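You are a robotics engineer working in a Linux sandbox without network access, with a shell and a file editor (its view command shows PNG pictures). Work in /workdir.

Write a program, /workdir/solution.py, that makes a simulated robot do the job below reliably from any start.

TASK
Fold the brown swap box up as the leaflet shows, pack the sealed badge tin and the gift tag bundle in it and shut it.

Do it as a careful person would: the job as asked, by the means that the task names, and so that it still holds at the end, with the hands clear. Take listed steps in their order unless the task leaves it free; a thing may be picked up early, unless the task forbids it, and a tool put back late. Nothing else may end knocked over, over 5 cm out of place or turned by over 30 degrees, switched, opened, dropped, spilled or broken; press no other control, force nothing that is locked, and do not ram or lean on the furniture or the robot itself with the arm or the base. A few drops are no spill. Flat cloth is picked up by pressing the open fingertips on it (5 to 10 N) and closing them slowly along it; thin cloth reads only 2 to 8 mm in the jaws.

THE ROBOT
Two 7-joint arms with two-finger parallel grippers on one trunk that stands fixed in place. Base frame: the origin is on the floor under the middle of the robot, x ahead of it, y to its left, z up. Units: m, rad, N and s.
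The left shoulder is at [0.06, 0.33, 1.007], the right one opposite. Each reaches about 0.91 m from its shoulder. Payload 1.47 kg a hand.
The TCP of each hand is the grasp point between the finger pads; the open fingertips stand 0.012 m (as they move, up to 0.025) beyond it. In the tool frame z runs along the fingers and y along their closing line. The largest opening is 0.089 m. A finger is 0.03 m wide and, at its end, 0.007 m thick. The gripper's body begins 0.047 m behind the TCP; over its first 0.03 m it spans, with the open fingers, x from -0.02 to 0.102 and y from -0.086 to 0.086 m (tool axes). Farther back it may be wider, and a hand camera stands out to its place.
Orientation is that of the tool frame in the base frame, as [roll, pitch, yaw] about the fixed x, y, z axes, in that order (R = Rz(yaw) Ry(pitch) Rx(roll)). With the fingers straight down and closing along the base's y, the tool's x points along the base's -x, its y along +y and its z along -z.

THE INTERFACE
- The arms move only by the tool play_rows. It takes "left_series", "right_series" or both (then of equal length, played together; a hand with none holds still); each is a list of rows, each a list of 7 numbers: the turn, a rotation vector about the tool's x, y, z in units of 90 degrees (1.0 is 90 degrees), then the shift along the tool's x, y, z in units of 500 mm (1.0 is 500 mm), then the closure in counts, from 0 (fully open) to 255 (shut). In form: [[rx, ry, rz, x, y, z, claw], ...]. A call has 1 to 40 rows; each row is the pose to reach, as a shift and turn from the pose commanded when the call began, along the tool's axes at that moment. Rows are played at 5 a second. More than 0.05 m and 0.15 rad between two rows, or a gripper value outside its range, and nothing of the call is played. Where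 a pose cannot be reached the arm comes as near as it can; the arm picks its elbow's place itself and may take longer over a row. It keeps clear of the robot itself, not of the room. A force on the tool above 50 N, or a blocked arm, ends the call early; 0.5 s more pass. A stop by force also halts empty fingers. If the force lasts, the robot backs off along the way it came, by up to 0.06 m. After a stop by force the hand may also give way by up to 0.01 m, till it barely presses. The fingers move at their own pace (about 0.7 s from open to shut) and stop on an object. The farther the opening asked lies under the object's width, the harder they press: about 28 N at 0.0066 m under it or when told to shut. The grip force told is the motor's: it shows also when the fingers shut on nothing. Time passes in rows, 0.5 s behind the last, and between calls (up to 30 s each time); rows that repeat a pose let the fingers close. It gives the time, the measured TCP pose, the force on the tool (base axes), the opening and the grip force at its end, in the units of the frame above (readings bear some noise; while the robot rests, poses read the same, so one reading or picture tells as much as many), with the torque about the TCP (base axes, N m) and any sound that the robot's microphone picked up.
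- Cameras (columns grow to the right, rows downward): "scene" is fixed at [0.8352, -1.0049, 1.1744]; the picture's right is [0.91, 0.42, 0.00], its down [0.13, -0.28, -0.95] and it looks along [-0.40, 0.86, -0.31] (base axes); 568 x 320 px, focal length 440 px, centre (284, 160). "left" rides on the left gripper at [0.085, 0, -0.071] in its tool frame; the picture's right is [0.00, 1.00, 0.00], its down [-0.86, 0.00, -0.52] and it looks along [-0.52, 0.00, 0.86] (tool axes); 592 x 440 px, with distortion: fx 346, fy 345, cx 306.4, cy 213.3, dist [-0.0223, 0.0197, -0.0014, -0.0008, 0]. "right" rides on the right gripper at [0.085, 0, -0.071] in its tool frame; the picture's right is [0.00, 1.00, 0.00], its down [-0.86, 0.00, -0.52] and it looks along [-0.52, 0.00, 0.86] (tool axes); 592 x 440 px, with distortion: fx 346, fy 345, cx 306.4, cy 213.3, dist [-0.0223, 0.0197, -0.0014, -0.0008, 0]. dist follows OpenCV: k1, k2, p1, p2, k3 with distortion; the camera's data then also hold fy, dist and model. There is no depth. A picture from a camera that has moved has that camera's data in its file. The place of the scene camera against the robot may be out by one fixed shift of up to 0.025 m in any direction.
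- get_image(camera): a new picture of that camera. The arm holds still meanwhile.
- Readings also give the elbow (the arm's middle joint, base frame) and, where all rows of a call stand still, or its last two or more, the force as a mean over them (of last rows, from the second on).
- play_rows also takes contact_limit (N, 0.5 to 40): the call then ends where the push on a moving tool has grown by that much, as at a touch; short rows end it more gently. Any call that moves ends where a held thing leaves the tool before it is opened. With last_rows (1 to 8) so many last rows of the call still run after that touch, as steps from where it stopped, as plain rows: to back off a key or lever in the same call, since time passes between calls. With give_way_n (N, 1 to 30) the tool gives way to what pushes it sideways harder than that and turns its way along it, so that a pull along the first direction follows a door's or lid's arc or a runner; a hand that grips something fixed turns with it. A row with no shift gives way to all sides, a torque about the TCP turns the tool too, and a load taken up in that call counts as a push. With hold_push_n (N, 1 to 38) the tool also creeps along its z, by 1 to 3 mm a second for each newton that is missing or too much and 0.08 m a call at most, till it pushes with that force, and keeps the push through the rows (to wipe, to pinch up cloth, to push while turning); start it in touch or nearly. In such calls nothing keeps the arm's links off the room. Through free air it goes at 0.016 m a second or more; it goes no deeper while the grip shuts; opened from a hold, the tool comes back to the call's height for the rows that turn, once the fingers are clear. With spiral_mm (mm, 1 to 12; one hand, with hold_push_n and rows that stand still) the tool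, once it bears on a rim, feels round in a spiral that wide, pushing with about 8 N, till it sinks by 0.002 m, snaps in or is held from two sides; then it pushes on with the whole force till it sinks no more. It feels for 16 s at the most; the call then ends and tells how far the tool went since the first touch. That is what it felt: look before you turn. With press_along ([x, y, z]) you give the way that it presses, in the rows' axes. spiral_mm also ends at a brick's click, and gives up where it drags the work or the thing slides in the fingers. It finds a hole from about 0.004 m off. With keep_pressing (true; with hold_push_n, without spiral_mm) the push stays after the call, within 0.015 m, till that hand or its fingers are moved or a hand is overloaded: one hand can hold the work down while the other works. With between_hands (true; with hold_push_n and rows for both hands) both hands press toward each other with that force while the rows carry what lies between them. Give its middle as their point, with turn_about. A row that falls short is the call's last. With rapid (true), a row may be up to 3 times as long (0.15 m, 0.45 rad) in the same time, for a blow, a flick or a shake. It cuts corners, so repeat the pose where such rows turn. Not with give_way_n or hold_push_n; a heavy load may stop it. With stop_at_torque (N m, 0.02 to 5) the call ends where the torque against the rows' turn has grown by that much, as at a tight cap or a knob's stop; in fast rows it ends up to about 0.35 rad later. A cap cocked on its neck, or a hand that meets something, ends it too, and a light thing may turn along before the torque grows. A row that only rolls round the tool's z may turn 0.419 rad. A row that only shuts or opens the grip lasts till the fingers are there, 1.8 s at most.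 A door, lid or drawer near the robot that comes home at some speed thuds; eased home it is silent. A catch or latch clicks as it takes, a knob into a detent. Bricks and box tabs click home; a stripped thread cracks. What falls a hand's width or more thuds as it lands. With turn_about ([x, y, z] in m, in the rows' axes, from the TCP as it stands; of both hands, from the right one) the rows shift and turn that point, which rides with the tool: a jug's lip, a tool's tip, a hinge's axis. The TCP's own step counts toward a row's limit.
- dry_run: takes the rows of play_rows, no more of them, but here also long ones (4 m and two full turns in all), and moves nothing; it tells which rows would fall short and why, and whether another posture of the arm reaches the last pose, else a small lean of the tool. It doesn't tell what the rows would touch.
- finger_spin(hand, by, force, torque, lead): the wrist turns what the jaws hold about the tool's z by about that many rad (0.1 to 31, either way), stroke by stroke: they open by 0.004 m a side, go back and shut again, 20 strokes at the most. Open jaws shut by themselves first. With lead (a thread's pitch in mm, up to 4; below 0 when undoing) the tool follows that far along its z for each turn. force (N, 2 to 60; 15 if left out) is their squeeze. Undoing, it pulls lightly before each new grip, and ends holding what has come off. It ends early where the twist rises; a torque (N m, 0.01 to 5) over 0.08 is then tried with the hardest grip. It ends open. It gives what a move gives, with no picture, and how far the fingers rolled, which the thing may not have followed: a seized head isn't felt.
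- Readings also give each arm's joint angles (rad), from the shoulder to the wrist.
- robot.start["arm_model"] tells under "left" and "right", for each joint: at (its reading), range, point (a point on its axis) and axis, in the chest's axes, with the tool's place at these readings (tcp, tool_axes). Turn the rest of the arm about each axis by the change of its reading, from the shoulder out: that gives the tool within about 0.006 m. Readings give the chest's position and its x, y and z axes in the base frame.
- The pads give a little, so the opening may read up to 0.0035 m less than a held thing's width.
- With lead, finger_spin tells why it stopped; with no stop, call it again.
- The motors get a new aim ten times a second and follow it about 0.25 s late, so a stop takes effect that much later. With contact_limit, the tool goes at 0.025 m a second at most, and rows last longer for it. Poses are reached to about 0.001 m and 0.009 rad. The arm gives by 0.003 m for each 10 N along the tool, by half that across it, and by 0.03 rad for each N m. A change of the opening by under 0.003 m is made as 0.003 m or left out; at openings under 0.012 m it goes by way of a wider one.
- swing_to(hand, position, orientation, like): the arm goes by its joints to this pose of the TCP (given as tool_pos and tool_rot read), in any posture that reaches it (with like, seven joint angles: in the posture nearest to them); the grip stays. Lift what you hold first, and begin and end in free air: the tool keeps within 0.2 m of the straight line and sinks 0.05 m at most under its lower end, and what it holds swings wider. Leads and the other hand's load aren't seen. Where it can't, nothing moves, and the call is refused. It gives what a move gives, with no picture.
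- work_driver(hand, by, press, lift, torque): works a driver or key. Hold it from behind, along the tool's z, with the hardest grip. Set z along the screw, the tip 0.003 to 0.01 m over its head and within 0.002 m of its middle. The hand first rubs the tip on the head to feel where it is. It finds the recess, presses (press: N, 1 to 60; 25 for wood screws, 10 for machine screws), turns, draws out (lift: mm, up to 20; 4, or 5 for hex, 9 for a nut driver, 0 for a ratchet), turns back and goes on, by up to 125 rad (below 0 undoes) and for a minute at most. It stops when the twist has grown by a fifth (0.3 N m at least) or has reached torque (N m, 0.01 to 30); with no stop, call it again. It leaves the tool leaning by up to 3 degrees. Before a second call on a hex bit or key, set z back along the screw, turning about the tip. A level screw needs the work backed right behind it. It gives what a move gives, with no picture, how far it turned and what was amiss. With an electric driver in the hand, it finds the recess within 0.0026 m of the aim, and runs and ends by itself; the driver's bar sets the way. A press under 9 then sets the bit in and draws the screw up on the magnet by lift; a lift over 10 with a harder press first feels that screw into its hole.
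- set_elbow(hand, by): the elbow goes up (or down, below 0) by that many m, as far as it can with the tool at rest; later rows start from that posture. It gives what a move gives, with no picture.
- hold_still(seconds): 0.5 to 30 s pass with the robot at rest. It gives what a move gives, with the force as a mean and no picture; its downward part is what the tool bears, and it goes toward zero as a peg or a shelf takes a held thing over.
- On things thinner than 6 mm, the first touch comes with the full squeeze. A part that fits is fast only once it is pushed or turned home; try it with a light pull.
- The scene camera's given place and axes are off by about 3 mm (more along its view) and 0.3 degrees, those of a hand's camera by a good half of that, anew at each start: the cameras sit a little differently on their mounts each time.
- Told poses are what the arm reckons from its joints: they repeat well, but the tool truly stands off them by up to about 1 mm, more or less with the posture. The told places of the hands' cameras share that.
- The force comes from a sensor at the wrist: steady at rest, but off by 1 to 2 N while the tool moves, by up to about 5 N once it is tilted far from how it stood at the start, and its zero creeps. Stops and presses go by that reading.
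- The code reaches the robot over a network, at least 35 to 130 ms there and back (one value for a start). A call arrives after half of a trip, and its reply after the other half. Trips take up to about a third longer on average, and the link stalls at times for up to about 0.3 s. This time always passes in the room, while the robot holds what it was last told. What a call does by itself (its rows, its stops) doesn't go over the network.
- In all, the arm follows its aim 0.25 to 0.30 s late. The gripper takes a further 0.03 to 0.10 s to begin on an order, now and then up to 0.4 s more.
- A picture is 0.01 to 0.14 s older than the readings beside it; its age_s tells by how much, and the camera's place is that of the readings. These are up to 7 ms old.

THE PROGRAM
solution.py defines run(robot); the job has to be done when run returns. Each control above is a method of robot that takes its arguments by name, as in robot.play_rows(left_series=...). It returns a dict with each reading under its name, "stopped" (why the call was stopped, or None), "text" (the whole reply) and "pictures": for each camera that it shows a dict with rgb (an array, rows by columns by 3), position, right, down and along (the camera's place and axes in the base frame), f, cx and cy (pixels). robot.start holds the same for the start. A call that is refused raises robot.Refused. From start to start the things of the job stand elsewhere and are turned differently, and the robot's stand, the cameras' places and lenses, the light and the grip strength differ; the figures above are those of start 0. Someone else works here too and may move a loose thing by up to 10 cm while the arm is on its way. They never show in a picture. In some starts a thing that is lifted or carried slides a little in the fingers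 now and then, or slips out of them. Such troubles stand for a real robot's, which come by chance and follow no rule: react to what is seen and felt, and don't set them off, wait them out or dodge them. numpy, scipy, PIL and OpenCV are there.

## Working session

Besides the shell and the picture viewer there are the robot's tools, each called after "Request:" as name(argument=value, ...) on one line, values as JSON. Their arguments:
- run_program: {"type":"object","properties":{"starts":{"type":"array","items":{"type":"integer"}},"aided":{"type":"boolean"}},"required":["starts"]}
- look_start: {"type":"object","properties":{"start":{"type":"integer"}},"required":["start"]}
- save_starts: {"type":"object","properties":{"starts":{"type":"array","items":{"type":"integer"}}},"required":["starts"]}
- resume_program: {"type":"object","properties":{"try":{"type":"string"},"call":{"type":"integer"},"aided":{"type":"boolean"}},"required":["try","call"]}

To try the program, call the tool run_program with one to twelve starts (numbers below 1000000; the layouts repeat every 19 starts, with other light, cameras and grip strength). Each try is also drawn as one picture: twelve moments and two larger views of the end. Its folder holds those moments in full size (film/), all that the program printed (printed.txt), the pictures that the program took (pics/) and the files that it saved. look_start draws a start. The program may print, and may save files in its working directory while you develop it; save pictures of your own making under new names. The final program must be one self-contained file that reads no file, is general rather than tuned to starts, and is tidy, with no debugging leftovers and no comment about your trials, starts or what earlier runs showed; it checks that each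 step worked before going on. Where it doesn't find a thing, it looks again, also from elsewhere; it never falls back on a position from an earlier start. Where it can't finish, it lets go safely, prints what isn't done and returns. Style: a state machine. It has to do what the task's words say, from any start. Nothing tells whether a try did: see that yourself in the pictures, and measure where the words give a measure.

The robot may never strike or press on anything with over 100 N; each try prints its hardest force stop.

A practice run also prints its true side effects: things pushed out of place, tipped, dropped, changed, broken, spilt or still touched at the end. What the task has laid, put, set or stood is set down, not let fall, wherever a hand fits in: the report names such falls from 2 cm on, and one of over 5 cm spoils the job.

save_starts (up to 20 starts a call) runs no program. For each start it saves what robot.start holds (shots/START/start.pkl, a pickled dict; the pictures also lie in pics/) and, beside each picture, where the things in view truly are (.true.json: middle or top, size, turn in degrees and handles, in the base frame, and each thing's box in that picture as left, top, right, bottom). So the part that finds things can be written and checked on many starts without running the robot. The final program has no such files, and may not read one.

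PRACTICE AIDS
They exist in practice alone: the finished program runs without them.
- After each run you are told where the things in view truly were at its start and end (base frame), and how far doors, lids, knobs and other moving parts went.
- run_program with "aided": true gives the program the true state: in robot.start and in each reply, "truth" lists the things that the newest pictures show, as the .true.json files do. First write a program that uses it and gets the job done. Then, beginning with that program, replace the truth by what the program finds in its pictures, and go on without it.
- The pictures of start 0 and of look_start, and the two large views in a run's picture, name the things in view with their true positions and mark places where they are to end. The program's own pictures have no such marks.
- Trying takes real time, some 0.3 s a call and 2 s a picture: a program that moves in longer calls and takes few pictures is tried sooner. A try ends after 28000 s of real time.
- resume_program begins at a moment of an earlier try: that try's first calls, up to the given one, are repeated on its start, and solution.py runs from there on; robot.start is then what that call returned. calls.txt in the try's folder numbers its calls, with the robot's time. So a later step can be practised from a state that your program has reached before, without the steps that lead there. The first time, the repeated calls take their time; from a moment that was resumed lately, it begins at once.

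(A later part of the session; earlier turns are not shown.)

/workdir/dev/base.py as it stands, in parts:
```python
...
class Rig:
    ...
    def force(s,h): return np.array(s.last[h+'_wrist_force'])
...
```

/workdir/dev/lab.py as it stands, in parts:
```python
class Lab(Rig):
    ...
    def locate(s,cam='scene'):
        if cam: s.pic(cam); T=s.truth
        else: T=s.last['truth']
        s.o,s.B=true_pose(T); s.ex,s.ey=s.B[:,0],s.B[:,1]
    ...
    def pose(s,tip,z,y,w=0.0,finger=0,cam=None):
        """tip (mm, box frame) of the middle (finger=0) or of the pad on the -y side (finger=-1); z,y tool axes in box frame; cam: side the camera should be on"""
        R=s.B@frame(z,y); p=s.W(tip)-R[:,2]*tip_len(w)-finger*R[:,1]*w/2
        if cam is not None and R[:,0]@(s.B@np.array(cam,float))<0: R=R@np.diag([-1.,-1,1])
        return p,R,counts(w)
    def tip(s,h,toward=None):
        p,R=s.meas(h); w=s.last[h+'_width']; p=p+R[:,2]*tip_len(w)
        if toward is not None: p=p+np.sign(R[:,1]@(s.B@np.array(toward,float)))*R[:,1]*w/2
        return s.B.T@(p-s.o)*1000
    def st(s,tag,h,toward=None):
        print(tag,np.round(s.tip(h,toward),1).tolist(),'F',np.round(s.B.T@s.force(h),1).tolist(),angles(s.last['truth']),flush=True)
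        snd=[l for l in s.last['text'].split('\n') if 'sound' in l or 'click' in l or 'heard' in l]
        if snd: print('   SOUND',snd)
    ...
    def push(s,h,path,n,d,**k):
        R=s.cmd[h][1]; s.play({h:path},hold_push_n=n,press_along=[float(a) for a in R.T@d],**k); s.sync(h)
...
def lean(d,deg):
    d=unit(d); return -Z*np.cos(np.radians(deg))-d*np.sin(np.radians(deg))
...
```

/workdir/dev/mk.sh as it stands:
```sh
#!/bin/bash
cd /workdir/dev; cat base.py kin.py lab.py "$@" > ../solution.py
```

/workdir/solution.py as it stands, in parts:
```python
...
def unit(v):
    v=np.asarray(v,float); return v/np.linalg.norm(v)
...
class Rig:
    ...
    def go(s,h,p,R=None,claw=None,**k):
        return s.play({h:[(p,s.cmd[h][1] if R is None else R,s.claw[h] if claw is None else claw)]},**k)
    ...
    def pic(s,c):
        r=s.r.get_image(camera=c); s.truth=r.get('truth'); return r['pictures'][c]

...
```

```bash
cd /workdir/dev
cat > e9.py <<'E'
def run(robot):
    g=Lab(robot); g.locate()
    n=-X; h='right'
    P=lambda x,z,phi,y=-15: g.pose((x,y,z),lean(n,phi),-n,w=0.02,finger=-1,cam=-Y)
    g.go(h,*P(-127,6,3)); g.go(h,*P(-127,-5,3),step=0.002,contact_limit=5); g.st('table',h,n)
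    g.push(h,[g.cmd[h]]*4,4,-Z); g.st('table4',h,n)
    z0=g.tip(h,n)[2]
    g.go(h,*P(-121,z0,3)); g.st('near',h,n)
    H=10
    g.push(h,[g.cmd[h]]*4,H,g.B@unit(-n-0.15*Z)); g.st('push',h,n)
    p,R=g.cmd[h]
    path=[(p+g.B@(-n*(1-np.cos(t))+Z*np.sin(t))*0.0435,R) for t in np.radians(np.arange(4,33,4))]
    g.push(h,path,H,-g.B@n); g.st('flick',h,n)
    g.go(h,g.cmd[h][0]+g.B@n*0.02); g.st('off',h,n)
    g.pic('scene'); g.pic('right')
E
./mk.sh e9.py; cat ../runs/011_start10/calls.txt
```

```text
1 0.1 s get_image
2 0.9 s play_rows
3 3.1 s swing_to
4 6.2 s swing_to
5 7.5 s play_rows
6 9.0 s play_rows
7 11.6 s play_rows
8 17.4 s swing_to
9 18.9 s play_rows
10 20.6 s play_rows
11 21.4 s play_rows
12 23.3 s play_rows
13 25.9 s play_rows
14 26.8 s play_rows
15 26.9 s get_image
16 27.0 s get_image
```

Request:
resume_program(try="011_start10", call=9, aided=true)

```text
start 10: the program ran to its end; ended at 28 s after 10 calls; force stops 0; side effects: swap box is still touched; picture: runs/012_start10/film.png
truly, at the start (base frame, m): brown swap box middle [0.553, 0.015, 0.736], turned -22.0 degrees; sealed badge tin middle [0.817, 0.031, 0.743], turned -119.0 degrees; brown swap box inside top [0.554, 0.016, 0.738], turned -22.0 degrees; gift tag bundle middle [0.451, 0.208, 0.743], turned -78.0 degrees; brown swap box left lid wing middle [0.544, 0.228, 0.736], turned to 0.0 degrees (shut 90.0, open 0.0); brown swap box left back ear middle [0.499, 0.142, 0.736], turned to 0.0 degrees (shut 90.0, open 0.0); brown swap box inner wall middle [0.498, -0.122, 0.736], turned to 0.0 degrees (shut 90.0, open 0.0); brown swap box wall top middle [0.507, -0.099, 0.736], turned to 0.0 degrees (shut 90.0, open 0.0); brown swap box front wall middle [0.517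, -0.076, 0.736], turned to -0.0 degrees (shut 90.0, open 0.0); brown swap box lid middle [0.625, 0.192, 0.736], turned to 0.0 degrees (shut 90.0, open 0.0); brown swap box lid flap middle [0.658, 0.274, 0.736], turned to 0.0 degrees (shut 90.0, open 0.0); brown swap box left front ear middle [0.425, -0.042, 0.736], turned to -0.0 degrees (shut 90.0, open 0.0); brown swap box back wall middle [0.59, 0.106, 0.736], turned to -0.0 degrees (shut 90.0, open 0.0); brown swap box right front ear middle [0.607, -0.115, 0.736], turned to -0.0 degrees (shut 90.0, open 0.0); brown swap box left side middle [0.462, 0.051, 0.736], turned to 0.0 degrees (shut 90.0, open 0.0); tape measure case middle [0.319, 0.007, 0.771], turned -30.0 degrees
truly, at the end (base frame, m): brown swap box middle [0.559, 0.012, 0.736], turned -22.0 degrees; sealed badge tin middle [0.817, 0.031, 0.743], turned -119.0 degrees; brown swap box inside top [0.56, 0.014, 0.738], turned -22.0 degrees; gift tag bundle middle [0.451, 0.208, 0.743], turned -78.0 degrees; brown swap box left side middle [0.468, 0.048, 0.737], turned to 0.7 degrees (shut 90.0, open 0.0); brown swap box back wall middle [0.595, 0.104, 0.737], turned to 0.0 degrees (shut 90.0, open 0.0); brown swap box right side middle [0.651, -0.024, 0.737], turned to 0.0 degrees (shut 90.0, open 0.0); brown swap box left front ear middle [0.431, -0.045, 0.737], turned to 0.0 degrees (shut 90.0, open 0.0); brown swap box right back ear middle [0.686, 0.067, 0.737], turned to 0.0 degrees (shut 90.0, open 0.0); tape measure case middle [0.319, 0.007, 0.771], turned -30.0 degrees; brown swap box left back ear middle [0.504, 0.139, 0.737], turned to 0.0 degrees (shut 90.0, open 0.0); brown swap box front wall middle [0.523, -0.079, 0.737], turned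 to 0.0 degrees (shut 90.0, open 0.0); brown swap box right front ear middle [0.613, -0.117, 0.737], turned to 0.0 degrees (shut 90.0, open 0.0); brown swap box wall top middle [0.514, -0.102, 0.737], turned to -0.0 degrees (shut 90.0, open 0.0); brown swap box lid middle [0.63, 0.19, 0.737], turned to -0.0 degrees (shut 90.0, open 0.0); brown swap box right lid wing middle [0.713, 0.16, 0.737], turned to 0.0 degrees (shut 90.0, open 0.0)
truly, parts that move: brown swap box left lid wing turns from 90 (shut) to 0 (open) degrees: 0 at the start, 0 to 0 on the way, 0 at the end; brown swap box left back ear turns from 90 (shut) to 0 (open) degrees: 0 at the start, 0 to 0 on the way, 0 at the end; brown swap box inner wall turns from 90 (shut) to 0 (open) degrees: 0 at the start, 0 to 0 on the way, -0 at the end; brown swap box wall top turns from 90 (shut) to 0 (open) degrees: 0 at the start, 0 to 0 on the way, -0 at the end; brown swap box front wall turns from 90 (shut) to 0 (open) degrees: -0 at the start, -0 to -0 on the way, 0 at the end; brown swap box lid turns from 90 (shut) to 0 (open) degrees: 0 at the start, 0 to 0 on the way, -0 at the end; brown swap box lid flap turns from 90 (shut) to 0 (open) degrees: 0 at the start, 0 to 0 on the way, 0 at the end; brown swap box left front ear turns from 90 (shut) to 0 (open) degrees: -0 at the start, -0 to -0 on the way, 0 at the end
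table [-127.5, -14.3, 2.3] F [0.1, 0.2, 0.0]  | box [0.557, 0.014, 0.736] -22.0 tilt 0
table4 [-127.3, -14.1, 1.9] F [-0.4, -1.7, 5.0]  | box [0.557, 0.014, 0.736] -22.0 tilt 0
near [-120.8, -14.9, 0.9] F [-0.5, 1.3, 2.9]  | box [0.557, 0.013, 0.736] -22.0 tilt 0
push [-120.2, -14.7, 0.7] F [-7.7, -2.3, 7.2]  | box [0.557, 0.013, 0.736] -22.0 tilt 0
  !! stopped in row 5 (right hand): the held thing left the tool; the commanded  []
flick [-115.8, -16.9, 3.6] F [0.0, -0.1, -0.2] LS=1 | box [0.559, 0.012, 0.736] -22.0 tilt 0
off [-136.0, -15.7, 4.4] F [0.4, -0.3, -0.1] LS=1 | box [0.559, 0.012, 0.736] -22.0 tilt 0
```

```bash
cd /workdir/dev && sed -i 's/w=0.02,finger/w=0.06,finger/; s/,3))/,4.5))/g; s/,3),step/,4.5),step/' e9.py && ./mk.sh e9.py && cat e9.py | head -12
```

```text
def run(robot):
    g=Lab(robot); g.locate()
    n=-X; h='right'
    P=lambda x,z,phi,y=-15: g.pose((x,y,z),lean(n,phi),-n,w=0.06,finger=-1,cam=-Y)
    g.go(h,*P(-127,6,4.5)); g.go(h,*P(-127,-5,4.5),step=0.002,contact_limit=5); g.st('table',h,n)
    g.push(h,[g.cmd[h]]*4,4,-Z); g.st('table4',h,n)
    z0=g.tip(h,n)[2]
    g.go(h,*P(-121,z0,4.5)); g.st('near',h,n)
    H=10
    g.push(h,[g.cmd[h]]*4,H,g.B@unit(-n-0.15*Z)); g.st('push',h,n)
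    p,R=g.cmd[h]
    path=[(p+g.B@(-n*(1-np.cos(t))+Z*np.sin(t))*0.0435,R) for t in np.radians(np.arange(4,33,4))]
```

Request:
resume_program(try="011_start10", call=9, aided=true)

```text
start 10: the program ran to its end; ended at 29 s after 10 calls; force stops 0; side effects: swap box is still touched; picture: runs/013_start10/film.png
truly, at the start (base frame, m): brown swap box middle [0.553, 0.015, 0.736], turned -22.0 degrees; sealed badge tin middle [0.817, 0.031, 0.743], turned -119.0 degrees; brown swap box inside top [0.554, 0.016, 0.738], turned -22.0 degrees; gift tag bundle middle [0.451, 0.208, 0.743], turned -78.0 degrees; brown swap box left lid wing middle [0.544, 0.228, 0.736], turned to 0.0 degrees (shut 90.0, open 0.0); brown swap box left back ear middle [0.499, 0.142, 0.736], turned to 0.0 degrees (shut 90.0, open 0.0); brown swap box inner wall middle [0.498, -0.122, 0.736], turned to 0.0 degrees (shut 90.0, open 0.0); brown swap box wall top middle [0.507, -0.099, 0.736], turned to 0.0 degrees (shut 90.0, open 0.0); brown swap box front wall middle [0.517, -0.076, 0.736], turned to -0.0 degrees (shut 90.0, open 0.0); brown swap box lid middle [0.625, 0.192, 0.736], turned to 0.0 degrees (shut 90.0, open 0.0); brown swap box lid flap middle [0.658, 0.274, 0.736], turned to 0.0 degrees (shut 90.0, open 0.0); brown swap box left front ear middle [0.425, -0.042, 0.736], turned to -0.0 degrees (shut 90.0, open 0.0); brown swap box back wall middle [0.59, 0.106, 0.736], turned to -0.0 degrees (shut 90.0, open 0.0); brown swap box right front ear middle [0.607, -0.115, 0.736], turned to -0.0 degrees (shut 90.0, open 0.0); brown swap box left side middle [0.462, 0.051, 0.736], turned to 0.0 degrees (shut 90.0, open 0.0); tape measure case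 middle [0.319, 0.007, 0.771], turned -30.0 degrees
truly, at the end (base frame, m): brown swap box middle [0.56, 0.012, 0.736], turned -21.0 degrees; sealed badge tin middle [0.817, 0.031, 0.743], turned -119.0 degrees; brown swap box inside top [0.561, 0.013, 0.738], turned -21.0 degrees; gift tag bundle middle [0.451, 0.208, 0.743], turned -78.0 degrees; brown swap box left side middle [0.469, 0.047, 0.737], turned to 0.1 degrees (shut 90.0, open 0.0); brown swap box back wall middle [0.596, 0.103, 0.737], turned to 0.0 degrees (shut 90.0, open 0.0); brown swap box right side middle [0.652, -0.024, 0.737], turned to 0.0 degrees (shut 90.0, open 0.0); brown swap box left front ear middle [0.433, -0.046, 0.737], turned to 0.0 degrees (shut 90.0, open 0.0); brown swap box right back ear middle [0.687, 0.067, 0.737], turned to 0.0 degrees (shut 90.0, open 0.0); brown swap box left back ear middle [0.505, 0.138, 0.737], turned to 0.0 degrees (shut 90.0, open 0.0); brown swap box front wall middle [0.525, -0.08, 0.737], turned to 0.0 degrees (shut 90.0, open 0.0); tape measure case middle [0.319, 0.007, 0.771], turned -30.0 degrees; brown swap box right front ear middle [0.615, -0.117, 0.737], turned to 0.0 degrees (shut 90.0, open 0.0); brown swap box wall top middle [0.516, -0.103, 0.737], turned to -0.0 degrees (shut 90.0, open 0.0); brown swap box lid middle [0.63, 0.19, 0.737], turned to -0.1 degrees (shut 90.0, open 0.0); brown swap box inner wall middle [0.507, -0.126, 0.737], turned to -0.0 degrees (shut 90.0, open 0.0)
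truly, parts that move: brown swap box left lid wing turns from 90 (shut) to 0 (open) degrees: 0 at the start, 0 to 0 on the way, 0 at the end; brown swap box left back ear turns from 90 (shut) to 0 (open) degrees: 0 at the start, 0 to 0 on the way, 0 at the end; brown swap box inner wall turns from 90 (shut) to 0 (open) degrees: 0 at the start, 0 to 0 on the way, -0 at the end; brown swap box wall top turns from 90 (shut) to 0 (open) degrees: 0 at the start, 0 to 0 on the way, -0 at the end; brown swap box front wall turns from 90 (shut) to 0 (open) degrees: -0 at the start, -0 to -0 on the way, 0 at the end; brown swap box lid turns from 90 (shut) to 0 (open) degrees: 0 at the start, -0.1 to 0 on the way, -0.1 at the end; brown swap box lid flap turns from 90 (shut) to 0 (open) degrees: 0 at the start, 0 to 0 on the way, 0 at the end; brown swap box left front ear turns from 90 (shut) to 0 (open) degrees: -0 at the start, -0 to -0 on the way, 0 at the end
table [-127.6, -14.8, 0.9] F [-0.4, 0.2, -0.1]  | box [0.557, 0.013, 0.736] -22.0 tilt 0
table4 [-127.3, -14.2, 0.8] F [-0.9, -2.1, 4.8]  | box [0.557, 0.013, 0.736] -22.0 tilt 0
near [-122.9, -14.9, 0.7] F [-1.7, 0.1, 2.8]  | box [0.557, 0.013, 0.736] -22.0 tilt 0
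push [-119.0, -14.0, 0.8] F [-6.9, -1.3, 5.5]  | box [0.557, 0.013, 0.736] -22.0 tilt 0
flick [-102.4, -15.5, 20.8] F [0.3, 0.2, -0.1]  | box [0.56, 0.012, 0.736] -21.0 tilt 0
off [-121.8, -15.7, 20.1] F [0.4, -0.4, -0.9]  | box [0.56, 0.012, 0.736] -21.0 tilt 0
```

```bash
cd /workdir/dev && python3 - <<'E'
s=open('e9.py').read()
a=s.index("    H=10")
s=s[:a]+'''    H=13
    g.push(h,[g.cmd[h]]*4,H,g.B@unit(-n-0.1*Z)); g.st('push',h,n)
    g.push(h,[g.cmd[h]]*8,H,g.B@unit(-n)); g.st('push',h,n); print(g.B.T@g.force('left'))
    th=0
    for k in range(10):
        p,R=g.cmd[h]; t=np.radians(th+2); tang=-n*np.sin(t)+Z*np.cos(t); ax=-n*np.cos(t)-Z*np.sin(t)
        g.push(h,[(p+g.B@tang*0.0015*(j+1),R) for j in range(2)],H,g.B@ax); g.st('lift',h,n)
        T={t['name']:t for t in g.last['truth']}; th=T['brown swap box left side']['now']; print('    corner z',round(43.5*np.sin(np.radians(th)),1),th)
        if np.linalg.norm(g.force(h))<2: break
    g.go(h,g.cmd[h][0]+g.B@n*0.02); g.st('off',h,n)
'''
open('e9.py','w').write(s)
E
./mk.sh e9.py
```

```text
(no output)
```

Request:
resume_program(try="011_start10", call=9, aided=true)

```text
start 10: the program ran to its end; ended at 40 s after 18 calls; force stops 0; side effects: swap box is still touched; picture: runs/014_start10/film.png
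truly, at the start (base frame, m): brown swap box middle [0.553, 0.015, 0.736], turned -22.0 degrees; sealed badge tin middle [0.817, 0.031, 0.743], turned -119.0 degrees; brown swap box inside top [0.554, 0.016, 0.738], turned -22.0 degrees; gift tag bundle middle [0.451, 0.208, 0.743], turned -78.0 degrees; brown swap box left lid wing middle [0.544, 0.228, 0.736], turned to 0.0 degrees (shut 90.0, open 0.0); brown swap box left back ear middle [0.499, 0.142, 0.736], turned to 0.0 degrees (shut 90.0, open 0.0); brown swap box inner wall middle [0.498, -0.122, 0.736], turned to 0.0 degrees (shut 90.0, open 0.0); brown swap box wall top middle [0.507, -0.099, 0.736], turned to 0.0 degrees (shut 90.0, open 0.0); brown swap box front wall middle [0.517, -0.076, 0.736], turned to -0.0 degrees (shut 90.0, open 0.0); brown swap box lid middle [0.625, 0.192, 0.736], turned to 0.0 degrees (shut 90.0, open 0.0); brown swap box lid flap middle [0.658, 0.274, 0.736], turned to 0.0 degrees (shut 90.0, open 0.0); brown swap box left front ear middle [0.425, -0.042, 0.736], turned to -0.0 degrees (shut 90.0, open 0.0); brown swap box back wall middle [0.59, 0.106, 0.736], turned to -0.0 degrees (shut 90.0, open 0.0); brown swap box right front ear middle [0.607, -0.115, 0.736], turned to -0.0 degrees (shut 90.0, open 0.0); brown swap box left side middle [0.462, 0.051, 0.736], turned to 0.0 degrees (shut 90.0, open 0.0); tape measure case middle [0.319, 0.007, 0.771], turned -30.0 degrees
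truly, at the end (base frame, m): brown swap box middle [0.564, 0.011, 0.736], turned -21.0 degrees; sealed badge tin middle [0.817, 0.031, 0.743], turned -119.0 degrees; brown swap box inside top [0.565, 0.013, 0.738], turned -21.0 degrees; gift tag bundle middle [0.451, 0.208, 0.743], turned -78.0 degrees; brown swap box left side middle [0.473, 0.046, 0.741], turned to 12.3 degrees (shut 90.0, open 0.0); brown swap box back wall middle [0.599, 0.103, 0.736], turned to 0.0 degrees (shut 90.0, open 0.0); brown swap box right side middle [0.656, -0.024, 0.737], turned to 0.0 degrees (shut 90.0, open 0.0); brown swap box left front ear middle [0.437, -0.047, 0.741], turned to 0.0 degrees (shut 90.0, open 0.0); brown swap box right back ear middle [0.69, 0.067, 0.737], turned to 0.0 degrees (shut 90.0, open 0.0); brown swap box left back ear middle [0.508, 0.137, 0.741], turned to 0.0 degrees (shut 90.0, open 0.0); brown swap box front wall middle [0.529, -0.081, 0.737], turned to 0.0 degrees (shut 90.0, open 0.0); brown swap box wall top middle [0.52, -0.104, 0.737], turned to -0.0 degrees (shut 90.0, open 0.0); brown swap box right front ear middle [0.619, -0.118, 0.737], turned to 0.0 degrees (shut 90.0, open 0.0); tape measure case middle [0.319, 0.007, 0.771], turned -30.0 degrees; brown swap box lid middle [0.633, 0.19, 0.737], turned to -0.0 degrees (shut 90.0, open 0.0); brown swap box inner wall middle [0.511, -0.127, 0.737], turned to -0.0 degrees (shut 90.0, open 0.0)
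truly, parts that move: brown swap box left lid wing turns from 90 (shut) to 0 (open) degrees: 0 at the start, 0 to 0 on the way, 0 at the end; brown swap box left back ear turns from 90 (shut) to 0 (open) degrees: 0 at the start, 0 to 0 on the way, 0 at the end; brown swap box inner wall turns from 90 (shut) to 0 (open) degrees: 0 at the start, 0 to 0 on the way, -0 at the end; brown swap box wall top turns from 90 (shut) to 0 (open) degrees: 0 at the start, 0 to 0 on the way, -0 at the end; brown swap box front wall turns from 90 (shut) to 0 (open) degrees: -0 at the start, -0 to -0 on the way, 0 at the end; brown swap box lid turns from 90 (shut) to 0 (open) degrees: 0 at the start, 0 to 0 on the way, -0 at the end; brown swap box lid flap turns from 90 (shut) to 0 (open) degrees: 0 at the start, 0 to 0 on the way, 0 at the end; brown swap box left front ear turns from 90 (shut) to 0 (open) degrees: -0 at the start, -0 to -0 on the way, 0 at the end
table [-127.6, -14.8, 0.9] F [-0.4, 0.2, -0.1]  | box [0.557, 0.013, 0.736] -22.0 tilt 0
table4 [-127.3, -14.2, 0.8] F [-0.9, -2.1, 4.8]  | box [0.557, 0.013, 0.736] -22.0 tilt 0
near [-122.9, -14.9, 0.7] F [-1.7, 0.1, 2.8]  | box [0.557, 0.013, 0.736] -22.0 tilt 0
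push [-118.4, -14.0, 0.5] F [-9.1, -2.5, 6.2]  | box [0.557, 0.013, 0.736] -22.0 tilt 0
push [-116.1, -14.0, 0.6] F [-11.8, -1.5, 5.8]  | box [0.56, 0.013, 0.736] -22.0 tilt 0
[-0.87522965  0.83305045 23.7       ]
lift [-114.7, -14.2, 0.8] F [-11.1, -0.9, 2.2]  | box [0.561, 0.013, 0.736] -22.0 tilt 0
    corner z 0.0 0.0
lift [-113.5, -15.0, 2.3] F [-10.6, -0.6, -0.8] LS=2 | box [0.562, 0.012, 0.736] -21.0 tilt 0
    corner z 1.4 1.9
lift [-112.5, -15.4, 4.4] F [-11.6, -1.4, -0.9] LS=5 | box [0.562, 0.012, 0.736] -21.0 tilt 0
    corner z 3.7 4.9
lift [-111.9, -15.6, 7.1] F [-11.8, -0.7, -1.2] LS=9 | box [0.563, 0.012, 0.736] -21.0 tilt 0
    corner z 6.5 8.6
lift [-111.1, -15.7, 9.6] F [-12.4, -1.3, -1.6] LS=12 | box [0.563, 0.011, 0.736] -21.0 tilt 0
    corner z 9.0 11.9
lift [-109.8, -15.8, 11.9] F [-12.8, -1.3, -2.1] LS=15 | box [0.563, 0.011, 0.736] -21.0 tilt 0
    corner z 11.3 15.0
lift [-108.9, -15.9, 15.1] F [-13.2, -2.4, -0.5] LS=20 | box [0.564, 0.011, 0.736] -21.0 tilt 0
    corner z 14.5 19.5
lift [-107.0, -15.8, 18.6] F [-13.1, -3.0, 0.5] LS=25 | box [0.564, 0.011, 0.736] -21.0 tilt 0
    corner z 18.2 24.8
lift [-104.9, -15.9, 22.4] F [-13.2, -2.8, 2.2] LS=30 | box [0.564, 0.011, 0.736] -21.0 tilt 0
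    corner z 22.0 30.4
lift [-103.0, -15.6, 25.2] F [-13.5, -3.6, 3.7] LS=35 | box [0.564, 0.011, 0.736] -21.0 tilt 0
    corner z 25.1 35.2
off [-110.9, -15.4, 24.7] F [0.1, 0.4, 0.1] LS=12 | box [0.564, 0.011, 0.736] -21.0 tilt 0
```

```bash
cd /workdir; ls; ls dev; cat dev/base.py
```

```text
dev
pics
runs
shots
solution.py
start0
base.py
e1.py
e2.py
e3.py
e4.py
e5.py
e6.py
e7.py
e8.py
e9.py
kin.py
lab.py
mk.sh
show.py
t1.py
vis.py
import numpy as np, cv2, json, pickle, time
from scipy.spatial.transform import Rotation as Rot, Slerp
HANDS=('left','right')
Z=np.array([0,0,1.0])
def unit(v):
    v=np.asarray(v,float); return v/np.linalg.norm(v)
def frame(z,y):
    z=unit(z); y=np.asarray(y,float); y=unit(y-z*(y@z)); return np.column_stack([np.cross(y,z),y,z])
def rpy(R): return [float(a) for a in Rot.from_matrix(R).as_euler('xyz')]
def rot(axis,deg): return Rot.from_rotvec(unit(axis)*np.radians(deg)).as_matrix()
def rv(R): return Rot.from_matrix(R).as_rotvec()
CAM_P=np.array([0.085,0,-0.071]); CAM_R=np.array([[0,1,0],[-0.8552,0,-0.5182],[-0.5182,0,0.8552]]).T
def cam_pose(eye,target,down):
    a=unit(np.array(target)-np.array(eye)); d=np.array(down,float); d=unit(d-a*(d@a)); r=np.cross(d,a)
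    R=np.column_stack([r,d,a])@CAM_R.T
    return np.array(eye)-R@CAM_P,R
def counts(w): return float(np.clip(255*(1-w/0.0887),0,255))
class Rig:
    def __init__(s,robot):
        s.r=robot; s.last=robot.start; s.cmd={}; s.claw={}
        for h in HANDS:
            s.sync(h); s.claw[h]=counts(s.last[h+'_width'])
            if s.claw[h]>245: s.claw[h]=255
    def meas(s,h): return np.array(s.last[h+'_tool_pos']),Rot.from_euler('xyz',s.last[h+'_tool_rot']).as_matrix()
    def force(s,h): return np.array(s.last[h+'_wrist_force'])
    def sync(s,h): s.cmd[h]=s.meas(h)
    def swing(s,h,p,R,**k):
        s.last=s.r.swing_to(hand=h,position=[float(a) for a in p],orientation=rpy(R),**k); s.sync(h); return s.last
    def rows(s,h,poses):
        p0,R0=s.cmd[h]
        return [[float(a) for a in rv(R0.T@R)/(np.pi/2)]+[float(a) for a in R0.T@(p-p0)/0.5]+[float(c)] for p,R,c in poses]
    def play(s,paths,step=0.03,turn=0.13,**k):
        """paths: {hand: [(p,R[,claw]),...]} equal length"""
        n=len(next(iter(paths.values())))
        cur={h:(s.cmd[h][0],s.cmd[h][1],s.claw[h]) for h in paths}
        out={h:[] for h in paths}
        for i in range(n):
            nxt={h:(np.array(paths[h][i][0],float),paths[h][i][1],paths[h][i][2] if len(paths[h][i])>2 else cur[h][2]) for h in paths}
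            m=max(max(np.linalg.norm(nxt[h][0]-cur[h][0])/step,np.linalg.norm(rv(cur[h][1].T@nxt[h][1]))/turn) for h in paths)
            m=max(1,int(np.ceil(m-1e-6)))
            for h in paths:
                w=rv(cur[h][1].T@nxt[h][1])
                for j in range(1,m+1):
                    t=j/m
                    out[h].append((cur[h][0]+(nxt[h][0]-cur[h][0])*t,cur[h][1]@Rot.from_rotvec(w*t).as_matrix(),cur[h][2]+(nxt[h][2]-cur[h][2])*t))
            cur=nxt
        N=len(next(iter(out.values())))
        for a in range(0,N,40):
            args={h+'_series':s.rows(h,out[h][a:a+40]) for h in paths}
            s.last=s.r.play_rows(**args,**k)
            for h in paths:
                e=out[h][a:a+40][-1]; s.cmd[h]=(e[0],e[1]); s.claw[h]=e[2]
            short='out of reach' in s.last['text']
            if s.last['stopped'] and 'as much as was asked' in s.last['stopped'] and not short:
                for h in paths: s.sync(h)
                break
            if s.last['stopped'] or short:
                print('  !!',(s.last['stopped'] or '')[:75],[l for l in s.last['text'].split('\n') if 'out of reach' in l])
                for h in paths: s.sync(h)
                break
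        return s.last
    def go(s,h,p,R=None,claw=None,**k):
        return s.play({h:[(p,s.cmd[h][1] if R is None else R,s.claw[h] if claw is None else claw)]},**k)
    def grip(s,h,c): return s.go(h,s.cmd[h][0],claw=c)
    def pic(s,c):
        r=s.r.get_image(camera=c); s.truth=r.get('truth'); return r['pictures'][c]

TZ=0.735
def tip_len(w):
    """how far the fingertips stand beyond the TCP at opening w"""
    y=0.035465-(0.0887-w)/2
    return 0.012+np.sqrt(0.055**2-y*y)-0.042039
SHORT={'left side':'LS','right side':'RS','left front ear':'LFE','right front ear':'RFE','left back ear':'LBE','right back ear':'RBE','front wall':'FW','wall top':'WT','inner wall':'IW','back wall':'BW','lid':'LID','left lid wing':'LW','right lid wing':'RW','lid flap':'FL'}
def angles(truth):
    T={t['name']:t for t in truth}
    o=' '.join(f"{SHORT[n]}={T['brown swap box '+n]['now']:.0f}" for n in SHORT if 'brown swap box '+n in T and abs(T['brown swap box '+n]['now'])>0.5)
    b=T.get('brown swap box')
    return o+(f" | box {b['centre']} {b['yaw']} tilt {b['tilt']}" if b else '')
def true_pose(truth):
    T={t['name']:t for t in truth}
    b=T['brown swap box']; c=np.array(b['centre']); a=np.radians(b['yaw'])
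    loc={'left side':(-76.5,0),'right side':(76.5,0),'front wall':(0,-76.5),'back wall':(0,76.5)}
    A=[(0,0)];B=[c[:2]]
    for n,l in loc.items():
        if 'brown swap box '+n in T: A.append(l);B.append(T['brown swap box '+n]['pivot'][:2])
    A=np.array(A)/1000;B=np.array(B); ma=A.mean(0);mb=B.mean(0)
    if len(A)>=4:
        a0=A-ma;b0=B-mb; a2=np.arctan2((a0[:,0]*b0[:,1]-a0[:,1]*b0[:,0]).sum(),(a0*b0).sum()); a+=0.5*((a2-a+np.pi)%(2*np.pi)-np.pi)
    R=rot(Z,np.degrees(a)); o=mb-R[:2,:2]@ma
    return np.array([o[0],o[1],TZ]),R
def press(g,h,n,rows=8,d=None,**k):
    p,R=g.cmd[h]; d=-Z if d is None else d
    g.play({h:[(p,R)]*rows},hold_push_n=n,keep_pressing=True,press_along=[float(a) for a in R.T@d],**k); g.sync(h)
    return g.last
```

```bash
cd /workdir; cat dev/kin.py dev/lab.py dev/e8.py dev/e9.py dev/mk.sh dev/show.py dev/vis.py
```

```text
class Arm:
    """Kinematics of one arm, for many poses at once."""
    def __init__(s,start,hand):
        m=start['arm_model'][hand]
        C=np.array(start['chest axes']).T; c=np.array(start['chest position'])
        s.at=np.array(m['at']); s.lo,s.hi=np.array(m['range']).T
        s.point=np.array(m['point'])@C.T+c
        ax=np.array(m['axis'])@C.T; s.axis=ax/np.linalg.norm(ax,axis=1)[:,None]
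        s.tcp=C@np.array(m['tcp'])+c
        s.R0=Rot.from_matrix(C@np.array(m['tool_axes']).T).as_matrix()
        s.shoulder=s.point[0]
        s.K=np.array([np.cross(np.eye(3),a) for a in s.axis]); s.K2=s.K@s.K
        s.sign=np.sign(s.axis[0][2])
    def fk(s,q):
        q=np.atleast_2d(q); n=len(q); R=np.tile(np.eye(3),(n,1,1)); t=np.zeros((n,3))
        P=np.empty((n,7,3)); A=np.empty((n,7,3)); d=q-s.at; sn=np.sin(d); cs=1-np.cos(d)
        for j in range(7):
            P[:,j]=R@s.point[j]+t; A[:,j]=R@s.axis[j]
            R=R@(np.eye(3)+sn[:,j,None,None]*s.K[j]+cs[:,j,None,None]*s.K2[j])
            t=P[:,j]-R@s.point[j]
        return R@s.tcp+t,R@s.R0,P,A
    def seed(s,p,R):
        """An elbow-up posture pointing at each pose, with the wrist rolled to suit."""
        d=p-0.2*R[:,:,2]-s.shoulder; r=np.hypot(d[:,0],d[:,1]); az=np.arctan2(d[:,1],d[:,0])
        q=np.zeros((len(p),7)); q[:,0]=s.sign*az
        q[:,1]=np.interp(r,[0.25,0.45,0.6,0.72],[-0.5,0.2,0.7,1.25]); q[:,3]=np.interp(r,[0.25,0.45,0.6,0.72],[2.7,2.0,1.3,0.5])
        q[:,5]=np.pi-q[:,3]-q[:,1]
        _,Rs,_,A=s.fk(q)
        M=Rs.transpose(0,2,1)@R
        roll=np.arctan2(M[:,1,0]-M[:,0,1],M[:,0,0]+M[:,1,1])
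        q[:,6]=np.clip(roll*np.sign((A[:,6]*Rs[:,:,2]).sum(1)),s.lo[6],s.hi[6])
        return q
    def ik(s,p,R,q=None,iters=30):
        p=np.atleast_2d(p); R=np.reshape(R,(-1,3,3)); q=s.seed(p,R) if q is None else np.array(np.broadcast_to(q,(len(p),7)))
        for it in range(iters+1):
            pc,Rc,P,A=s.fk(q)
            e=np.hstack([p-pc,0.25*Rot.from_matrix(R@Rc.transpose(0,2,1)).as_rotvec()])
            err=np.linalg.norm(e,axis=1)
            if it==iters or err.max()<1e-4: break
            J=np.concatenate([np.cross(A,pc[:,None]-P),0.25*A],2).transpose(0,2,1)
            dq=(J.transpose(0,2,1)@np.linalg.solve(J@J.transpose(0,2,1)+4e-4*np.eye(6),e[:,:,None]))[:,:,0]
            dq*=np.minimum(1,0.4/np.maximum(np.abs(dq).max(1),1e-9))[:,None]
            q=np.clip(q+dq,s.lo+0.03,s.hi-0.03)
        return q,err
class Lab(Rig):
    def __init__(s,robot):
        super().__init__(robot)
        st=robot.start if 'arm_model' in robot.start else pickle.load(open('/workdir/shots/10/start.pkl','rb'))
        s.arm={h:Arm(st,h) for h in HANDS}
    def locate(s,cam='scene'):
        if cam: s.pic(cam); T=s.truth
        else: T=s.last['truth']
        s.o,s.B=true_pose(T); s.ex,s.ey=s.B[:,0],s.B[:,1]
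    def W(s,v): return s.o+s.B@np.array(v,float)/1000
    def pose(s,tip,z,y,w=0.0,finger=0,cam=None):
        """tip (mm, box frame) of the middle (finger=0) or of the pad on the -y side (finger=-1); z,y tool axes in box frame; cam: side the camera should be on"""
        R=s.B@frame(z,y); p=s.W(tip)-R[:,2]*tip_len(w)-finger*R[:,1]*w/2
        if cam is not None and R[:,0]@(s.B@np.array(cam,float))<0: R=R@np.diag([-1.,-1,1])
        return p,R,counts(w)
    def tip(s,h,toward=None):
        p,R=s.meas(h); w=s.last[h+'_width']; p=p+R[:,2]*tip_len(w)
        if toward is not None: p=p+np.sign(R[:,1]@(s.B@np.array(toward,float)))*R[:,1]*w/2
        return s.B.T@(p-s.o)*1000
    def st(s,tag,h,toward=None):
        print(tag,np.round(s.tip(h,toward),1).tolist(),'F',np.round(s.B.T@s.force(h),1).tolist(),angles(s.last['truth']),flush=True)
        snd=[l for l in s.last['text'].split('\n') if 'sound' in l or 'click' in l or 'heard' in l]
        if snd: print('   SOUND',snd)
    def approach(s,h,pose,up=0.09,gap=0.0):
        p,R,c=pose
        q,e=s.arm[h].ik(p,R)
        if e[0]>1e-3: print('IK fails',h,e,q)
        q2,e=s.arm[h].ik(p+Z*up,R,q[0])
        if s.cmd[h][0][2]<p[2]+up-0.02: s.go(h,[*s.cmd[h][0][:2],p[2]+up])
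        s.swing(h,p+Z*up,R,like=[float(a) for a in q2[0]])
        s.go(h,p+Z*gap,R,c)
    def hold(s,h,pose,n):
        p,R,c=pose; s.approach(h,pose,gap=0.007)
        s.go(h,p-Z*0.005,step=0.002,contact_limit=3); press(s,h,n,rows=10)
    def push(s,h,path,n,d,**k):
        R=s.cmd[h][1]; s.play({h:path},hold_push_n=n,press_along=[float(a) for a in R.T@d],**k); s.sync(h)
    def park(s,h):
        sg=1 if h=='left' else -1
        p=s.cmd[h][0]; s.go(h,[p[0],p[1],max(p[2],0.88)])
        R=frame(-Z,[sg,0,0]); R=R if R[1,0]*sg<0 else R@np.diag([-1.,-1,1])
        p=np.array([0.4,sg*0.36,0.98]); q,e=s.arm[h].ik(p,R); s.swing(h,p,R,like=[float(a) for a in q[0]])
def lean(d,deg):
    d=unit(d); return -Z*np.cos(np.radians(deg))-d*np.sin(np.radians(deg))
X=np.array([1.,0,0]); Y=np.array([0,1.,0])
def run(robot):
    g=Lab(robot); g.locate()
    g.park('right')
    g.hold('left',g.pose((30,15,3),lean(Y,40),Y,cam=X),25); g.st('hold','left')
    g.locate(None)
    n=-X; h='right'
    P=lambda x,z,phi,y=-15: g.pose((x,y,z),lean(n,phi),-n,w=0.02,finger=-1,cam=-Y)
    g.approach(h,P(-126,8,3)); g.go(h,*P(-126,-5,3),step=0.002,contact_limit=2); g.st('table',h,n)
    z0=g.tip(h,n)[2]
    g.go(h,*P(-121,z0,3)); g.st('near',h,n)
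    H=10
    g.push(h,[g.cmd[h]]*6,H,-g.B@n); g.st('push',h,n)
    p,R=g.cmd[h]
    path=[(p+g.B@(-n*(1-np.cos(t))+Z*np.sin(t))*0.0435,R) for t in np.radians(np.arange(4,41,4))]
    g.push(h,path,H,-g.B@n); g.st('flick',h,n)
    g.go(h,g.cmd[h][0]+g.B@n*0.02); g.st('off',h,n)
    g.pic('scene'); g.pic('right')
def run(robot):
    g=Lab(robot); g.locate()
    n=-X; h='right'
    P=lambda x,z,phi,y=-15: g.pose((x,y,z),lean(n,phi),-n,w=0.06,finger=-1,cam=-Y)
    g.go(h,*P(-127,6,4.5)); g.go(h,*P(-127,-5,4.5),step=0.002,contact_limit=5); g.st('table',h,n)
    g.push(h,[g.cmd[h]]*4,4,-Z); g.st('table4',h,n)
    z0=g.tip(h,n)[2]
    g.go(h,*P(-121,z0,4.5)); g.st('near',h,n)
    H=13
    g.push(h,[g.cmd[h]]*4,H,g.B@unit(-n-0.1*Z)); g.st('push',h,n)
    g.push(h,[g.cmd[h]]*8,H,g.B@unit(-n)); g.st('push',h,n); print(g.B.T@g.force('left'))
    th=0
    for k in range(10):
        p,R=g.cmd[h]; t=np.radians(th+2); tang=-n*np.sin(t)+Z*np.cos(t); ax=-n*np.cos(t)-Z*np.sin(t)
        g.push(h,[(p+g.B@tang*0.0015*(j+1),R) for j in range(2)],H,g.B@ax); g.st('lift',h,n)
        T={t['name']:t for t in g.last['truth']}; th=T['brown swap box left side']['now']; print('    corner z',round(43.5*np.sin(np.radians(th)),1),th)
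        if np.linalg.norm(g.force(h))<2: break
    g.go(h,g.cmd[h][0]+g.B@n*0.02); g.st('off',h,n)
#!/bin/bash
cd /workdir/dev; cat base.py kin.py lab.py "$@" > ../solution.py
import sys,glob
from PIL import Image
import numpy as np
# usage: show.py run [cam] [first] [n] [cols] [scale]
def grid(files,cols=3,scale=1.0,crop=None,gain=1.0,out='/workdir/pics/s.png'):
    from PIL import ImageDraw
    ims=[]
    for f in files:
        m=Image.open(f).convert('RGB')
        if crop: m=m.crop(crop)
        if gain!=1: m=Image.fromarray((255*(np.array(m)/255.)**(1/gain)).astype(np.uint8))
        m=m.resize((int(m.width*scale),int(m.height*scale)),Image.LANCZOS)
        ImageDraw.Draw(m).text((3,3),f.split('/')[-1][:-4],fill=(255,255,0)); ims.append(m)
    w=max(m.width for m in ims);h=max(m.height for m in ims); cols=min(cols,len(ims))
    M=Image.new('RGB',(w*cols,h*((len(ims)+cols-1)//cols)))
    for k,m in enumerate(ims): M.paste(m,((k%cols)*w,(k//cols)*h))
    M.save(out)
if __name__=='__main__':
    import argparse
    a=argparse.ArgumentParser(); a.add_argument('run'); a.add_argument('-c',default=''); a.add_argument('-s',default=':'); a.add_argument('-n',type=int,default=3); a.add_argument('-z',type=float,default=1); a.add_argument('-k',default=None); a.add_argument('-g',type=float,default=1.0); a.add_argument('-f',action='store_true'); a.add_argument('-i',default=None)
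    a=a.parse_args()
    d=sorted(glob.glob(f'/workdir/runs/{a.run}*'))[-1]
    fs=sorted(glob.glob(d+('/film/*.png' if a.f else f'/pics/*{a.c}.png')))
    if a.i: fs=[f for i in a.i.split(',') for f in fs if int(f.split('/')[-1].split('_')[0])==int(i)]
    else: fs=fs[slice(*[int(x) if x else None for x in a.s.split(':')])]
    print([f.split('/')[-1] for f in fs])
    grid(fs,a.n,a.z,tuple(map(int,a.k.split(','))) if a.k else None,a.g)
import numpy as np, cv2, json
from PIL import Image
def load(path):
    c=json.load(open(path[:-4]+'.json')); c={k:(np.array(v) if isinstance(v,list) else v) for k,v in c.items()}
    c['rgb']=np.array(Image.open(path).convert('RGB')); return c
def project(c,P):
    d=np.asarray(P,float)-c['position']; z=d@c['along']; x=d@c['right']/z; y=d@c['down']/z
    if 'dist' in c:
        k1,k2,p1,p2,k3=c['dist']; r2=x*x+y*y; s=1+r2*(k1+r2*(k2+r2*k3))
        x,y=x*s+2*p1*x*y+p2*(r2+2*x*x),y*s+p1*(r2+2*y*y)+2*p2*x*y
    uv=np.stack([c['cx']+c['f']*x,c['cy']+c.get('fy',c['f'])*y],-1)
    uv[z<=0.01]=-1e4
    return uv
def ortho(c,o,yaw,x0,x1,y0,y1,res,z):
    xs=np.arange(x0,x1,res); ys=np.arange(y1,y0,-res); X,Y=np.meshgrid(xs,ys)
    a=np.radians(yaw); P=np.stack([o[0]+X*np.cos(a)-Y*np.sin(a),o[1]+X*np.sin(a)+Y*np.cos(a),np.full_like(X,z)],-1)
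    uv=project(c,P).astype(np.float32)
    return cv2.remap(c['rgb'],uv[...,0],uv[...,1],cv2.INTER_CUBIC)
```

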